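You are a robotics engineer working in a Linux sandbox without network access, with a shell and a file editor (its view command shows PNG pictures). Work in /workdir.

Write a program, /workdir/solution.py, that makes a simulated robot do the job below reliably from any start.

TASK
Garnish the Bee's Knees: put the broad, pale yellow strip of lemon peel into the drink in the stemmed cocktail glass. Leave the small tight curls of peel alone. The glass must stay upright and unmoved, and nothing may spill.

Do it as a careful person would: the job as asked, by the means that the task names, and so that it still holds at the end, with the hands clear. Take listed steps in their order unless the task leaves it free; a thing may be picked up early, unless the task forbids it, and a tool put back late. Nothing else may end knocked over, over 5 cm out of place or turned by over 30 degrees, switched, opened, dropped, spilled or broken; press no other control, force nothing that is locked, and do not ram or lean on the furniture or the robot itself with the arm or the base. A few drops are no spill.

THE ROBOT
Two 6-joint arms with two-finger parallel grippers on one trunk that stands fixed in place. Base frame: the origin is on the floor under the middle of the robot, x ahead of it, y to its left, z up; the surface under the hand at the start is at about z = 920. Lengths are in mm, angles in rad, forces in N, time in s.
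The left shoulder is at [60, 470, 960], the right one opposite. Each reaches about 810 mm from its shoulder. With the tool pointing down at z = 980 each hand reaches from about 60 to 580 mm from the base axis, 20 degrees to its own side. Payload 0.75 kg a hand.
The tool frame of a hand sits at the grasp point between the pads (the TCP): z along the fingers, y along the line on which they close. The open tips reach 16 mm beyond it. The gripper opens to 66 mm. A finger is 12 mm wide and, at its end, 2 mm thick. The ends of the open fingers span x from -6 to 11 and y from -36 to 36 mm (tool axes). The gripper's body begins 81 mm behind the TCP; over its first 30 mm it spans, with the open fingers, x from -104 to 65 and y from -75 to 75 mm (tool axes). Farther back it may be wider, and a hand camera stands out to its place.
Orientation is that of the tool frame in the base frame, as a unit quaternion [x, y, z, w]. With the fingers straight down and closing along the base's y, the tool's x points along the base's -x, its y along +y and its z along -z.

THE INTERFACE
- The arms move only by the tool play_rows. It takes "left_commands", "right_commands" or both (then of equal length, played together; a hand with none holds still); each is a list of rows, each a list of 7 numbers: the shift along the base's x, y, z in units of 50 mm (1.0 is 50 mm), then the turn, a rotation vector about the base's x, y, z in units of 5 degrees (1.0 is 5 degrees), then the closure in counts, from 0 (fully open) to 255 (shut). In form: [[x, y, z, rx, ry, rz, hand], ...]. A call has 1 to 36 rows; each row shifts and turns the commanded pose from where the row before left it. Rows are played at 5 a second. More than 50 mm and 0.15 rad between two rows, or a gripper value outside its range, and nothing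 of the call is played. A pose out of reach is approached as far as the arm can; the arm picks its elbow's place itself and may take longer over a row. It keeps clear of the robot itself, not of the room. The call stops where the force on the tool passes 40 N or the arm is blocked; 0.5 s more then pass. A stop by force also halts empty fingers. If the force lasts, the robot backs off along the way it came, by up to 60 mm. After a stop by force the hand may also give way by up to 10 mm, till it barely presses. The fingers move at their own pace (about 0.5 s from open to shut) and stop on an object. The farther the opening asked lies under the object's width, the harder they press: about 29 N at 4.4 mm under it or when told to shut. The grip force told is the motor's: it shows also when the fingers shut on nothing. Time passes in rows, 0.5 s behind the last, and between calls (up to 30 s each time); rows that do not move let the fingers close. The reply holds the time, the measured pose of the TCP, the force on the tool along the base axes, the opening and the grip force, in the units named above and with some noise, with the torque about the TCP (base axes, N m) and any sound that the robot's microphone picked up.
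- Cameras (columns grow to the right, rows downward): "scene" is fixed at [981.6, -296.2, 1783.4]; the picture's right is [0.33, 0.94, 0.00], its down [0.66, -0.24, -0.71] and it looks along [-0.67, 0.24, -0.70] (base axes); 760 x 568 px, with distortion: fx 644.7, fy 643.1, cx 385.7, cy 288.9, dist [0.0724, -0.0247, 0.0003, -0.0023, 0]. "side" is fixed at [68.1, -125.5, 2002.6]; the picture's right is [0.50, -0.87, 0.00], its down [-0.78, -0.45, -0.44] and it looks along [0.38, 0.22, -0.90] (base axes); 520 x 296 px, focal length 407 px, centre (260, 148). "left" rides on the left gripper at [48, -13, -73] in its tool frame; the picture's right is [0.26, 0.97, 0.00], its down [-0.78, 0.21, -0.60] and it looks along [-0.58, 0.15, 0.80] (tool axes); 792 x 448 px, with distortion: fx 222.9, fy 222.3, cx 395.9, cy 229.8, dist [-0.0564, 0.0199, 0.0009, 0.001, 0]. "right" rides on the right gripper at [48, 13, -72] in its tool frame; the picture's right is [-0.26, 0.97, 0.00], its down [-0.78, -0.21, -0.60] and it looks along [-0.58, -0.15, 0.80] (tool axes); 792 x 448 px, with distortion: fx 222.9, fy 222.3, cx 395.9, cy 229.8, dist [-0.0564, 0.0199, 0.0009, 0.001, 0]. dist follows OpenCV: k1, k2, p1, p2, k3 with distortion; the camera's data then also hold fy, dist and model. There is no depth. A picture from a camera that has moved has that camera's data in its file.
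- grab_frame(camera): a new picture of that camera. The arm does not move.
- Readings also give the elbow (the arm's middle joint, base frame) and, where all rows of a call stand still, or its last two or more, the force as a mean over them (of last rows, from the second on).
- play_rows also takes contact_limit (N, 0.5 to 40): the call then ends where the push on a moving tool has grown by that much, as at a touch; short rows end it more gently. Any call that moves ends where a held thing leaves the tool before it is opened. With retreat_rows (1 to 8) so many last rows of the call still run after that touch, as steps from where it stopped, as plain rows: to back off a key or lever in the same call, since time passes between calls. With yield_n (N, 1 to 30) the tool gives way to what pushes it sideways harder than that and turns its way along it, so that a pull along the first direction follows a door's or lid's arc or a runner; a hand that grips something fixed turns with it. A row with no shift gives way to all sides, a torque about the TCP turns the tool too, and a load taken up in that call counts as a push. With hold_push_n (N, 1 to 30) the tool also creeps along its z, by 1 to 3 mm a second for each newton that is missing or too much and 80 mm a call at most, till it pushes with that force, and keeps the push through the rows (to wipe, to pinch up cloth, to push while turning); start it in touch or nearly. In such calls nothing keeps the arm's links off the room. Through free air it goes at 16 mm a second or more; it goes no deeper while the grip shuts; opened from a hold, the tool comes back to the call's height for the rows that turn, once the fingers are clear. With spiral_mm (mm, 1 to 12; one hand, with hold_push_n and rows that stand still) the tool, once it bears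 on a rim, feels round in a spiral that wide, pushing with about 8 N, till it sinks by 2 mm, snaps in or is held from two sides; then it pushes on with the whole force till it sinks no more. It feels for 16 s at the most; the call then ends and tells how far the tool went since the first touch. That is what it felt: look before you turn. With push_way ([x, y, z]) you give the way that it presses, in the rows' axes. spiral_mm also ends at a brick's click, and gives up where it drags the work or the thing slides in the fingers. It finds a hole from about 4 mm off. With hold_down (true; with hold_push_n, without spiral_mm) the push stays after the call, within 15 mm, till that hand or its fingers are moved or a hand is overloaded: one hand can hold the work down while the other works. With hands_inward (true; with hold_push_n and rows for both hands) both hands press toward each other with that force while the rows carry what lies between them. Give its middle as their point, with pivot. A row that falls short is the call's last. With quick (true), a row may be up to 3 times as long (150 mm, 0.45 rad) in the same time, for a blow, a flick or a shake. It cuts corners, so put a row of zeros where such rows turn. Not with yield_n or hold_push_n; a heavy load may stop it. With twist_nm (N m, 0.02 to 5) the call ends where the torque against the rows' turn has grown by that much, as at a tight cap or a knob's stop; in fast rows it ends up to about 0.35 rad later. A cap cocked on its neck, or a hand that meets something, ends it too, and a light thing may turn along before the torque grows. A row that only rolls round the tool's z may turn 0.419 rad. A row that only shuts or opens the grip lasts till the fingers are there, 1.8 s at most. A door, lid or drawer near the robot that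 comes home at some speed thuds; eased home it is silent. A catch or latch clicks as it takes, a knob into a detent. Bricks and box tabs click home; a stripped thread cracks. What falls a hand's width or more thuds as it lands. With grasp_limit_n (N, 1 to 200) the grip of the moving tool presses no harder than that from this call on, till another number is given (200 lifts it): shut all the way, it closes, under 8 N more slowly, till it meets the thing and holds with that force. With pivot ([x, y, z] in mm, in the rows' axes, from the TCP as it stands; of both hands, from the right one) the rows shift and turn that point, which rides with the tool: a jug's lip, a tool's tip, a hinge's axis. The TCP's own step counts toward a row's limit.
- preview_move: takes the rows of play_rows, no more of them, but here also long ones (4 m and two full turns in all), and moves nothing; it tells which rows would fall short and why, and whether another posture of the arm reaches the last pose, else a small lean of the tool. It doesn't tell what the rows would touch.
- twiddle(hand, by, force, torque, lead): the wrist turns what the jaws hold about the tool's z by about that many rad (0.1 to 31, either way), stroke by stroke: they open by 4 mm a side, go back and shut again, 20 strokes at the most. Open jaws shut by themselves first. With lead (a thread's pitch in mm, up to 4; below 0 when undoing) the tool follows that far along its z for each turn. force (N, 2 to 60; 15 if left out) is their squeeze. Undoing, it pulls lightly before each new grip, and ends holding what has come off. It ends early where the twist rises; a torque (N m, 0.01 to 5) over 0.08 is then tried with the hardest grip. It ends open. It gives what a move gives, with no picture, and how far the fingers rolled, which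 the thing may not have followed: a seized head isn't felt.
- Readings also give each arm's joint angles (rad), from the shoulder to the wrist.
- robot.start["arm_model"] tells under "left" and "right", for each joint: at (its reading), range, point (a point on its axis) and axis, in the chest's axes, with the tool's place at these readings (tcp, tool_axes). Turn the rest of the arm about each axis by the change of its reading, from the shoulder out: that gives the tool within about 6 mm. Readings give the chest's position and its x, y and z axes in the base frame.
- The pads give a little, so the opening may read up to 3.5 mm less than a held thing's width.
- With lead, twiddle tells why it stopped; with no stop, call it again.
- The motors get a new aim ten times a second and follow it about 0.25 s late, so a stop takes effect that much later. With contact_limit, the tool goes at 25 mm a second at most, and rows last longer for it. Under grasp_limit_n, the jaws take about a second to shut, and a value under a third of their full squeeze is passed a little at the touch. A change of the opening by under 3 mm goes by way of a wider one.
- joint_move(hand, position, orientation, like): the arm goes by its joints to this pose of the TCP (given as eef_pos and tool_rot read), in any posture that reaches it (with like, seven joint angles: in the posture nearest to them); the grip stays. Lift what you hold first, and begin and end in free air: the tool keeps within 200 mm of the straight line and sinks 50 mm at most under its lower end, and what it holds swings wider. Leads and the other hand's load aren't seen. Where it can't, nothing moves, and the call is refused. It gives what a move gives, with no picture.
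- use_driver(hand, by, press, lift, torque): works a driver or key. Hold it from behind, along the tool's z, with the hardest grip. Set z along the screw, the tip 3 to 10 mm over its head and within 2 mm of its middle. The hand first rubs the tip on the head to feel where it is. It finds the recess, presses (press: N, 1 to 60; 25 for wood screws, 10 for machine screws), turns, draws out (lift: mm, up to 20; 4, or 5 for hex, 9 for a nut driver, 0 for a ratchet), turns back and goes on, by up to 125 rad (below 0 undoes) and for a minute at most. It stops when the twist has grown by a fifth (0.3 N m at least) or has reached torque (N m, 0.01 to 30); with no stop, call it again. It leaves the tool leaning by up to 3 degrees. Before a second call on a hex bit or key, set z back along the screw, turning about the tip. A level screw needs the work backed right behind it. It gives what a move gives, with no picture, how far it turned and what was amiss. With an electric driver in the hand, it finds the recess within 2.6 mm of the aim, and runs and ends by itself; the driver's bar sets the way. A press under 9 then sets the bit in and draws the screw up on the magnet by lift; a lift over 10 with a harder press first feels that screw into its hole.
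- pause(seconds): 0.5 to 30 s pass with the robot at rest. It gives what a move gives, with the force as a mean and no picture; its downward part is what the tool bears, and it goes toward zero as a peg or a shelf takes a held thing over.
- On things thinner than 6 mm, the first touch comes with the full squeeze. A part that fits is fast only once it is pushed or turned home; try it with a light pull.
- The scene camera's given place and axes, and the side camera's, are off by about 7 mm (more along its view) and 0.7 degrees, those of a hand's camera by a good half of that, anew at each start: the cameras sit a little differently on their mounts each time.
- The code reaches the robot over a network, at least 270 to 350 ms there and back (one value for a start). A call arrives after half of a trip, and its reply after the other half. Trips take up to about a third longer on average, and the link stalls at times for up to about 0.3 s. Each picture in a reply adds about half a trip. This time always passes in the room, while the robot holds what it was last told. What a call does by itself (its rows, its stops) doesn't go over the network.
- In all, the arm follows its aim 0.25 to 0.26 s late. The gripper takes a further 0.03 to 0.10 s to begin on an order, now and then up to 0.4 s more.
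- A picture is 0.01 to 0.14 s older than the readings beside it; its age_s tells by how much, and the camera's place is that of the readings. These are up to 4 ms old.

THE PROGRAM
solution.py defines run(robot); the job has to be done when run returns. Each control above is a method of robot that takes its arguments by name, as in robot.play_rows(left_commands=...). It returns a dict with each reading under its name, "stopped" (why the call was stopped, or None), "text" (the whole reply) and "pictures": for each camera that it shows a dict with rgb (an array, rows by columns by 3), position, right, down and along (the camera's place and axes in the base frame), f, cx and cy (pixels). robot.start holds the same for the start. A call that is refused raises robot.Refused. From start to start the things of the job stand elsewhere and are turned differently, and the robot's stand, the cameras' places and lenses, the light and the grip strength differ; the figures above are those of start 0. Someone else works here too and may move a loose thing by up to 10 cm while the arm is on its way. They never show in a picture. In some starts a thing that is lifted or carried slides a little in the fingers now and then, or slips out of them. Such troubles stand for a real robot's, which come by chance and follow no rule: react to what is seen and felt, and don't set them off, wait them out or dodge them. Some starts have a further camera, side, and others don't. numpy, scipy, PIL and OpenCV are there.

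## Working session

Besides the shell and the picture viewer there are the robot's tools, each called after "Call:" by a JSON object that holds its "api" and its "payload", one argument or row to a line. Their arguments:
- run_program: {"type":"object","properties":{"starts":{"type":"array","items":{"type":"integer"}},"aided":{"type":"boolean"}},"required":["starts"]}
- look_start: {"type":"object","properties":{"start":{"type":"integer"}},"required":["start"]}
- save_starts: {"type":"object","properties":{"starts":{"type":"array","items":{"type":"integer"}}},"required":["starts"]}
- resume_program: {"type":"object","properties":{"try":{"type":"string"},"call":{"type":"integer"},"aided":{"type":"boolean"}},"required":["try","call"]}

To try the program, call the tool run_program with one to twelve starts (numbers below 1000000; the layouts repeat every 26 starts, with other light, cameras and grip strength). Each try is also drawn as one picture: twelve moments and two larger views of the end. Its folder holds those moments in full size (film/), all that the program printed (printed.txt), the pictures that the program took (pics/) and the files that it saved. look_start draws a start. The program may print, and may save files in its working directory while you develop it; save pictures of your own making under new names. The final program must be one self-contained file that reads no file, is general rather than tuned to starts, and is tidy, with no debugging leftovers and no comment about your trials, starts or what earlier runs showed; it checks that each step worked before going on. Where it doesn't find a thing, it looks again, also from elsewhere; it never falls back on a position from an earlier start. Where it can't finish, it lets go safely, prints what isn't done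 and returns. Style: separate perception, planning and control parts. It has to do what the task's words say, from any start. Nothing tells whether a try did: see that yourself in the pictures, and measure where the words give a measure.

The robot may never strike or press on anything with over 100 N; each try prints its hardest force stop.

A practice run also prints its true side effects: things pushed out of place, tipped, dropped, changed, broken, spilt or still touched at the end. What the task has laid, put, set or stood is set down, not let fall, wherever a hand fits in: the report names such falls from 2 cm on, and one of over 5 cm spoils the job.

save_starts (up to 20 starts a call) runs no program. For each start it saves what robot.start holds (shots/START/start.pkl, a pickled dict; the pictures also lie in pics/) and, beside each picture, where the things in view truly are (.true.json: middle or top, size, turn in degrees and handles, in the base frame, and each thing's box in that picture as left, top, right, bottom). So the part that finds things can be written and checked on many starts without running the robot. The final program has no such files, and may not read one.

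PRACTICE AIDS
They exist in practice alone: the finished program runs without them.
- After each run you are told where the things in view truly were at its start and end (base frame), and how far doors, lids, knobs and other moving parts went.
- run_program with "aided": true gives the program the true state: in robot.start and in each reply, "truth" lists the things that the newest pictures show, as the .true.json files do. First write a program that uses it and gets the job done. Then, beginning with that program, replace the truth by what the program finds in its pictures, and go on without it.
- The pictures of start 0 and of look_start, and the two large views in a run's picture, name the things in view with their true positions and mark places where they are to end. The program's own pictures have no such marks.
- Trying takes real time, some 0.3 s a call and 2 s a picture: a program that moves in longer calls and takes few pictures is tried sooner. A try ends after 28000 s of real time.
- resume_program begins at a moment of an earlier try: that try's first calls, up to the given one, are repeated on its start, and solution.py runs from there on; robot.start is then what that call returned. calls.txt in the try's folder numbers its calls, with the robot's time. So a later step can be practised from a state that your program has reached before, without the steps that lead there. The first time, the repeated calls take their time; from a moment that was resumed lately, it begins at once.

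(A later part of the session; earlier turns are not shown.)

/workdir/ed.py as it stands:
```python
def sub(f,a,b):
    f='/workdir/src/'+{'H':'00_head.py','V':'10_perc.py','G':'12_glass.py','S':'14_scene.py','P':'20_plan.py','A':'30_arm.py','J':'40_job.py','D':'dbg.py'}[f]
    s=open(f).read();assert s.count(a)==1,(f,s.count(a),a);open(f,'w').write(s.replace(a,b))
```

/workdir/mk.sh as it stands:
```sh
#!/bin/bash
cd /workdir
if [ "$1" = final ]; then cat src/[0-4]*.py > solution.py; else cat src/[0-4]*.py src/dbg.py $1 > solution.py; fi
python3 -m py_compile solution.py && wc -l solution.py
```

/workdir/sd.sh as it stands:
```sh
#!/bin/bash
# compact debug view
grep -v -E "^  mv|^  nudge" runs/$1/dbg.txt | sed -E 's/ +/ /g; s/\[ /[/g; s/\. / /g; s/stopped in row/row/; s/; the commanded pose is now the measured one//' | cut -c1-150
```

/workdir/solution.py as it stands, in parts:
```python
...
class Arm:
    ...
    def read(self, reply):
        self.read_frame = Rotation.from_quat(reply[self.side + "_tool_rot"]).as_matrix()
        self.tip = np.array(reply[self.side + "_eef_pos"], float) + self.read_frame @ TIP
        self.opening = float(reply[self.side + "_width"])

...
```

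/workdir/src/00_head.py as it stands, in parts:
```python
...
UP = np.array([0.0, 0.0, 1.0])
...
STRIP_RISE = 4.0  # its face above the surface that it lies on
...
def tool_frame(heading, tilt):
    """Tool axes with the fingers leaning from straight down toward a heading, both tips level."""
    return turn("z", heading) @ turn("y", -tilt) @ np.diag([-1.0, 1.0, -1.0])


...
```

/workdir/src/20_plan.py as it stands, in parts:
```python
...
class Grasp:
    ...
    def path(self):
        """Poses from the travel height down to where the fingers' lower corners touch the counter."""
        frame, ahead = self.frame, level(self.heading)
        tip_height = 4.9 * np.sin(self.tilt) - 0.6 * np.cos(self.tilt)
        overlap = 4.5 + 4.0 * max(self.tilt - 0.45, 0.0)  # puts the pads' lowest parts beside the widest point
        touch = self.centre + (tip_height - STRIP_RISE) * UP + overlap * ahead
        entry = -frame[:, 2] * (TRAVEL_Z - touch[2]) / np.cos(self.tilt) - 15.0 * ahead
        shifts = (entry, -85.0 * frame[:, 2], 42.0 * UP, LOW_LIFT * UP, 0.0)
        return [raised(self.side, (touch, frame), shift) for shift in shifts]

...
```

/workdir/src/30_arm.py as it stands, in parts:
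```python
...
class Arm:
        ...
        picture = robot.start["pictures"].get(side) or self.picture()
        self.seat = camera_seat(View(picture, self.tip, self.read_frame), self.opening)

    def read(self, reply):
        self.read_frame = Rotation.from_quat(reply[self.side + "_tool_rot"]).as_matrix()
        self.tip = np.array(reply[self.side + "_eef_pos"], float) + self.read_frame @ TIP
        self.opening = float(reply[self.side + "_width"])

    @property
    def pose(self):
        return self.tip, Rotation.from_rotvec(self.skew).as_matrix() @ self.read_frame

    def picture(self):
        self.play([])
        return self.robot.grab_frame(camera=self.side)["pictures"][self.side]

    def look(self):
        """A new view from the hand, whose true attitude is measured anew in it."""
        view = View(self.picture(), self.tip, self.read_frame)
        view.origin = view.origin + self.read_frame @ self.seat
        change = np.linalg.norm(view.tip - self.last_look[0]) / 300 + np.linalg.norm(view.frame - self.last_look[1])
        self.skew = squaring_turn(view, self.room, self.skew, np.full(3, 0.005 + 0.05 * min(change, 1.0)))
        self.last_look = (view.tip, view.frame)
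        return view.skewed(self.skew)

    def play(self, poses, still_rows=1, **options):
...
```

```bash
cd /workdir && python3 - <<'E'
from ed import *
sub('P','''        overlap = 4.5 + 4.0 * max(self.tilt - 0.45, 0.0)  # puts the pads' lowest parts beside the widest point
        touch = self.centre + (tip_height - STRIP_RISE) * UP + overlap * ahead
''','''        touch = self.centre + (tip_height - STRIP_RISE) * UP + self.overlap * ahead
''')
sub('P','''    @property
    def frame(self):
        return tool_frame(self.heading, self.tilt)

    def path(self):''','''    @property
    def overlap(self):
        """How far the tips reach past the strip's middle. Leaning tips that stay short of it squeeze it out forward."""
        return 4.8 + (0.0 if self.endwise else 6.8 * max(self.tilt - 0.35, 0.0))

    @property
    def frame(self):
        return tool_frame(self.heading, self.tilt)

    def path(self):''')
E
./mk.sh; awk 'length>120{print FILENAME": "FNR}' src/[0-4]*.py
```

```text
1481 solution.py
```

Call:
{"api": "run_program", "payload": {
  "starts": [1042,54,80],
  "aided": true
}}

```text
start 1042: the program ran to its end; ended at 346 s after 168 calls; force stops 0; side effects: none; picture: runs/038_start1042/film.png
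truly, at the start (base frame, mm): broad lemon twist middle [633.0, 182.0, 924.0], turned 48.0 degrees; cocktail glass middle [651.0, -162.0, 979.0], turned -33.0 degrees; lemon wedge middle [423.0, -598.0, 940.0]; cocktail strainer middle [475.0, 530.0, 925.0], turned 110.0 degrees; lemon half middle [505.0, -555.0, 951.0], turned -90.0 degrees; cutting board middle [480.0, -600.0, 926.0], turned -90.0 degrees; lemon half middle [515.0, -640.0, 951.0], turned -50.0 degrees; lemon twist middle [570.0, -364.0, 932.0], turned -79.0 degrees; jigger middle [615.0, 385.0, 978.0], turned -90.0 degrees; lemon twist middle [586.0, -352.0, 932.0], turned -89.0 degrees; lemon twist middle [602.0, -367.0, 932.0], turned -90.0 degrees; garnish dish middle [601.0, -360.0, 929.0], turned -90.0 degrees; ice cube middle [679.0, 551.0, 962.0], turned -159.0 degrees; bar spoon middle [460.0, 830.0, 924.0], turned -93.0 degrees; ice cube middle [695.0, 518.0, 962.0], turned 93.0 degrees
truly, at the end (base frame, mm): broad lemon twist middle [649.0, -163.0, 997.0], turned -153.0 degrees; cocktail glass middle [651.0, -162.0, 979.0], turned -33.0 degrees; lemon wedge middle [423.0, -598.0, 940.0]; cocktail strainer middle [475.0, 530.0, 925.0], turned 110.0 degrees; lemon half middle [505.0, -555.0, 951.0], turned -90.0 degrees; cutting board middle [480.0, -600.0, 926.0], turned -90.0 degrees; lemon half middle [515.0, -640.0, 951.0], turned -50.0 degrees; lemon twist middle [570.0, -364.0, 932.0], turned -79.0 degrees; lemon twist middle [586.0, -352.0, 932.0], turned -89.0 degrees; jigger middle [615.0, 385.0, 978.0], turned -90.0 degrees; lemon twist middle [602.0, -367.0, 932.0], turned -90.0 degrees; garnish dish middle [601.0, -360.0, 929.0], turned -90.0 degrees; ice cube middle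 [679.0, 551.0, 962.0], turned -159.0 degrees; bar spoon middle [460.0, 830.0, 924.0], turned -93.0 degrees; ice cube middle [695.0, 518.0, 962.0], turned 93.0 degrees; ice cube middle [691.0, 581.0, 962.0], turned 139.0 degrees
truly, parts that move: honey syrup bottle lever turns from 0 (shut) to 135 (open) degrees: 25 at the start, 25 to 25 on the way, 25 at the end; honey syrup bottle bail turns from 0 (shut) to 170 (open) degrees: 160.2 at the start, 160.2 to 160.2 on the way, 160.2 at the end; honey syrup bottle stopper turns from 0 (shut) to 180 (open) degrees: -63.8 at the start, -63.8 to -63.8 on the way, -63.8 at the end; lemon juice bottle lever turns from 0 (shut) to 135 (open) degrees: 24.3 at the start, 24.3 to 24.3 on the way, 24.3 at the end; lemon juice bottle bail turns from 0 (shut) to 170 (open) degrees: 168.1 at the start, 168.1 to 168.1 on the way, 168.1 at the end; lemon juice bottle stopper turns from 0 (shut) to 180 (open) degrees: -157.3 at the start, -157.3 to -157.3 on the way, -157.3 at the end
Looking again, as the left arm stopped (stopped in row 5 (left hand): the held thing left the tool; the commanded pose is now the measured one).
Done: the strip of peel is in the drink.

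start 54: the program ran to its end; ended at 232 s after 116 calls; force stops 0; side effects: none; picture: runs/038_start54/film.png
truly, at the start (base frame, mm): broad lemon twist middle [633.0, 182.0, 924.0], turned 48.0 degrees; cocktail glass middle [651.0, -162.0, 979.0], turned -33.0 degrees; lemon wedge middle [423.0, -598.0, 940.0]; cocktail strainer middle [475.0, 530.0, 925.0], turned 110.0 degrees; lemon half middle [505.0, -555.0, 951.0], turned -90.0 degrees; cutting board middle [480.0, -600.0, 926.0], turned -90.0 degrees; lemon half middle [515.0, -640.0, 951.0], turned -50.0 degrees; lemon twist middle [570.0, -364.0, 932.0], turned -79.0 degrees; jigger middle [615.0, 385.0, 978.0], turned -90.0 degrees; lemon twist middle [586.0, -352.0, 932.0], turned -89.0 degrees; lemon twist middle [602.0, -367.0, 932.0], turned -90.0 degrees; garnish dish middle [601.0, -360.0, 929.0], turned -90.0 degrees; bar spoon middle [460.0, 830.0, 924.0], turned -93.0 degrees
truly, at the end (base frame, mm): broad lemon twist middle [651.0, -163.0, 997.0], turned 25.0 degrees; cocktail glass middle [651.0, -162.0, 979.0], turned -33.0 degrees; lemon wedge middle [423.0, -598.0, 940.0]; cocktail strainer middle [475.0, 530.0, 925.0], turned 110.0 degrees; lemon half middle [505.0, -555.0, 951.0], turned -90.0 degrees; cutting board middle [480.0, -600.0, 926.0], turned -90.0 degrees; lemon half middle [515.0, -640.0, 951.0], turned -50.0 degrees; lemon twist middle [570.0, -364.0, 932.0], turned -79.0 degrees; jigger middle [615.0, 385.0, 978.0], turned -90.0 degrees; lemon twist middle [586.0, -352.0, 932.0], turned -89.0 degrees; lemon twist middle [602.0, -367.0, 932.0], turned -90.0 degrees; garnish dish middle [601.0, -360.0, 929.0], turned -90.0 degrees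; bar spoon middle [460.0, 830.0, 924.0], turned -93.0 degrees
truly, parts that move: honey syrup bottle lever turns from 0 (shut) to 135 (open) degrees: 25 at the start, 25 to 25 on the way, 25 at the end; honey syrup bottle bail turns from 0 (shut) to 170 (open) degrees: 160.2 at the start, 160.2 to 160.2 on the way, 160.2 at the end; honey syrup bottle stopper turns from 0 (shut) to 180 (open) degrees: -63.8 at the start, -63.8 to -63.8 on the way, -63.8 at the end; lemon juice bottle lever turns from 0 (shut) to 135 (open) degrees: 24.3 at the start, 24.3 to 24.3 on the way, 24.3 at the end; lemon juice bottle bail turns from 0 (shut) to 170 (open) degrees: 168.1 at the start, 168.1 to 168.1 on the way, 168.1 at the end; lemon juice bottle stopper turns from 0 (shut) to 180 (open) degrees: -157.3 at the start, -157.3 to -157.3 on the way, -157.3 at the end
Done: the strip of peel is in the drink.

start 80: the program ran to its end; ended at 226 s after 103 calls; force stops 0; side effects: none; picture: runs/038_start80/film.png
truly, at the start (base frame, mm): broad lemon twist middle [633.0, 182.0, 924.0], turned 48.0 degrees; cocktail glass middle [651.0, -162.0, 979.0], turned -33.0 degrees; lemon wedge middle [423.0, -598.0, 940.0]; cocktail strainer middle [475.0, 530.0, 925.0], turned 110.0 degrees; lemon half middle [505.0, -555.0, 951.0], turned -90.0 degrees; cutting board middle [480.0, -600.0, 926.0], turned -90.0 degrees; lemon half middle [515.0, -640.0, 951.0], turned -50.0 degrees; lemon twist middle [570.0, -364.0, 932.0], turned -79.0 degrees; jigger middle [615.0, 385.0, 978.0], turned -90.0 degrees; lemon twist middle [586.0, -352.0, 932.0], turned -89.0 degrees; lemon twist middle [602.0, -367.0, 932.0], turned -90.0 degrees; garnish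 dish middle [601.0, -360.0, 929.0], turned -90.0 degrees; ice cube middle [679.0, 551.0, 962.0], turned -159.0 degrees; bar spoon middle [460.0, 830.0, 924.0], turned -93.0 degrees; ice cube middle [695.0, 518.0, 962.0], turned 93.0 degrees
truly, at the end (base frame, mm): broad lemon twist middle [653.0, -162.0, 997.0], turned 28.0 degrees; cocktail glass middle [651.0, -162.0, 979.0], turned -33.0 degrees; lemon wedge middle [423.0, -598.0, 940.0]; cocktail strainer middle [475.0, 530.0, 925.0], turned 110.0 degrees; lemon half middle [505.0, -555.0, 951.0], turned -90.0 degrees; cutting board middle [480.0, -600.0, 926.0], turned -90.0 degrees; lemon half middle [515.0, -640.0, 951.0], turned -50.0 degrees; lemon twist middle [570.0, -364.0, 932.0], turned -79.0 degrees; jigger middle [615.0, 385.0, 978.0], turned -90.0 degrees; lemon twist middle [586.0, -352.0, 932.0], turned -89.0 degrees; lemon twist middle [602.0, -367.0, 932.0], turned -90.0 degrees; garnish dish middle [601.0, -360.0, 929.0], turned -90.0 degrees; ice cube middle [679.0, 551.0, 962.0], turned -159.0 degrees; bar spoon middle [460.0, 830.0, 924.0], turned -93.0 degrees; ice cube middle [695.0, 518.0, 962.0], turned 93.0 degrees; ice cube middle [691.0, 581.0, 962.0], turned 139.0 degrees
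truly, parts that move: honey syrup bottle lever turns from 0 (shut) to 135 (open) degrees: 25 at the start, 25 to 25 on the way, 25 at the end; honey syrup bottle bail turns from 0 (shut) to 170 (open) degrees: 160.2 at the start, 160.2 to 160.2 on the way, 160.2 at the end; honey syrup bottle stopper turns from 0 (shut) to 180 (open) degrees: -63.8 at the start, -63.8 to -63.8 on the way, -63.8 at the end; lemon juice bottle lever turns from 0 (shut) to 135 (open) degrees: 24.3 at the start, 24.3 to 24.3 on the way, 24.3 at the end; lemon juice bottle bail turns from 0 (shut) to 170 (open) degrees: 168.1 at the start, 168.1 to 168.1 on the way, 168.1 at the end; lemon juice bottle stopper turns from 0 (shut) to 180 (open) degrees: -157.3 at the start, -157.3 to -157.3 on the way, -157.3 at the end
Done: the strip of peel is in the drink.
```

```bash
cd /workdir && for r in runs/038_*; do echo == $r; ./sd.sh $(basename $r) | grep -E "PLAN|DOWN|shut|TRUE|drink|Look" | cut -c1-120; done
```

```text
== runs/038_start1042
PLAN [633 171 924.] 18.9 [653 -172 1038.] 0.73 C18.0 l h19 t45 s30 c12.0 gl202 n2 -> [420 -30.] l h-99 t45 s0 c0.9 gl186
PLAN [624 174 925.] 18.9 [656 -166 1026.] 0.73 C17.1 l h28 t45 s20 c10.0 gl186 n2 -> [420 -30.] l h-99 t45 s0 c0.9 gl182
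 DOWN [0.2 -0.1 -1.6] tip [-7.9 -0.8 -0.7] roll -0.4 h 48 0.06
 TRUE 36 twist [636.0, 181.0, 924.0]
 DOWN [3.1 -0.2 -1.6] tip [-4.4 -1 -0.7] roll -0.3 h 28 0.06
 DOWN [0.5 0 -1.5] tip [-6.8 0.4 -0.6] roll -0.3 h 28 0.07
 TRUE 52 twist [637.0, 178.0, 924.0]
 shut 52 20.8
 TRUE 57 twist [619.0, 170.0, 924.0]
Looking again, as the left arm stopped (row 5 (left hand): the held thing left the tool).
PLAN [619 159 924.] 18.6 [652 -172 1038.] 0.73 C8.9 l h19 t45 s0 c3.0 gl195 n2 -> [420 -30.] l h-99 t45 s0 c0.9 gl185
PLAN [608 163 926.] 18.6 [658 -165 1026.] 0.73 C6.9 l h20 t40 s0 c1.0 gl195 n2 -> [420 -30.] l h-99 t40 s0 c0.8 gl179
 DOWN [-0.4 -0.3 -1.3] tip [-7.7 0.6 0 ] roll -0.1 h 19 0.07
 shut 99 20.9
 TRUE 105 twist [421.0, -33.0, 924.0]
PLAN [422 -44 924.] 15.7 [652 -172 1038.] 0.72 C4.0 r h80 t20 s0 c0.2 gl128 n5 
PLAN [424 -42 920.] 15.7 [655 -166 1026.] 0.72 C4.1 r h79 t20 s0 c0.1 gl127 n5 
 DOWN [-0.3 0 -0.7] tip [-5.7 0.4 2.2] roll 0.1 h 258 0.06
 shut 148 20.5
 TRUE 162 twist [649.0, -163.0, 997.0]
 drink 3667.0
Done: the strip of peel is in the drink.
== runs/038_start54
PLAN [631 175 924.] 18.7 [647 -171 1038.] 0.81 C13.8 l h-40 t40 s-90 c3.7 gl270 n2 -> [510 30.] l h-42 t40 s90 c1.2 gl17
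PLAN [631 181 929.] 18.7 [657 -165 1026.] 0.81 C13.7 l h-41 t40 s-90 c3.5 gl273 n2 -> [510 30.] l h-42 t40 s90 c1.2 gl17
 DOWN [0.5 0.4 -2 ] tip [-5.9 -0.5 -0.7] roll -0.1 h 48 0.08
 DOWN [-0.1 -0.2 -2.1] tip [-5.6 0.1 -0.8] roll 0.1 h 47 0.06
 DOWN [0.1 -0 -2.5] tip [-5.9 -0.1 -1.2] roll 0.1 h 48 0.06
 shut 48 37.0
 TRUE 54 twist [514.0, 31.0, 924.0]
PLAN [509 23 924.] 16.4 [647 -170 1038.] 0.82 C4.4 r h46 t35 s0 c0.7 gl103 n3 
PLAN [524 25 909.] 16.4 [658 -165 1027.] 0.82 C4.4 r h46 t40 s0 c0.7 gl99 n3 
 DOWN [-0.2 -0.4 0 ] tip [-6.8 -1 1.3] roll 0.1 h 46 0.06
 shut 98 21.3
 TRUE 110 twist [651.0, -163.0, 997.0]
 drink 3862.0
Done: the strip of peel is in the drink.
== runs/038_start80
PLAN [634 186 924.] 18.2 [651 -159 1038.] 0.74 C17.5 l h21 t45 s30 c10.5 gl199 n2 -> [420 -60.] l h-86 t45 s0 c0.8 gl172
PLAN [627 176 925.] 18.2 [655 -166 1026.] 0.74 C14.9 l h-32 t45 s80 c5.4 gl265 n2 -> [540 0.] l h-31 t45 s90 c1.6 gl140
 DOWN [-0 0.4 0.9] tip [-4.7 0.4 1.9] roll -0.3 h 48 0.10
 TRUE 36 twist [631.0, 179.0, 924.0]
 shut 36 37.6
 TRUE 42 twist [547.0, 0.0, 924.0]
PLAN [548 3 924.] 17.0 [651 -159 1038.] 0.74 C4.9 r h53 t40 s0 c0.8 gl49 n3 
PLAN [552 -6 911.] 17.0 [656 -166 1025.] 0.74 C5.0 r h51 t40 s0 c0.7 gl50 n3 
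 DOWN [-0.4 0.2 -0.9] tip [-7.9 0.3 0.4] roll 0.1 h 51 0.07
 shut 85 20.8
 TRUE 97 twist [653.0, -162.0, 997.0]
 drink 3293.0
Done: the strip of peel is in the drink.
```

```bash
cd /workdir && ./mk.sh final && wc -l solution.py && python3 -c "import ast;ast.parse(open('solution.py').read())" && grep -n "dbg\|open(\|truth" solution.py | head; cp solution.py old/final_v3.py; ls runs | tail -5
```

```text
1401 solution.py
1401 solution.py
037_start12
037_start38
038_start1042
038_start54
038_start80
```

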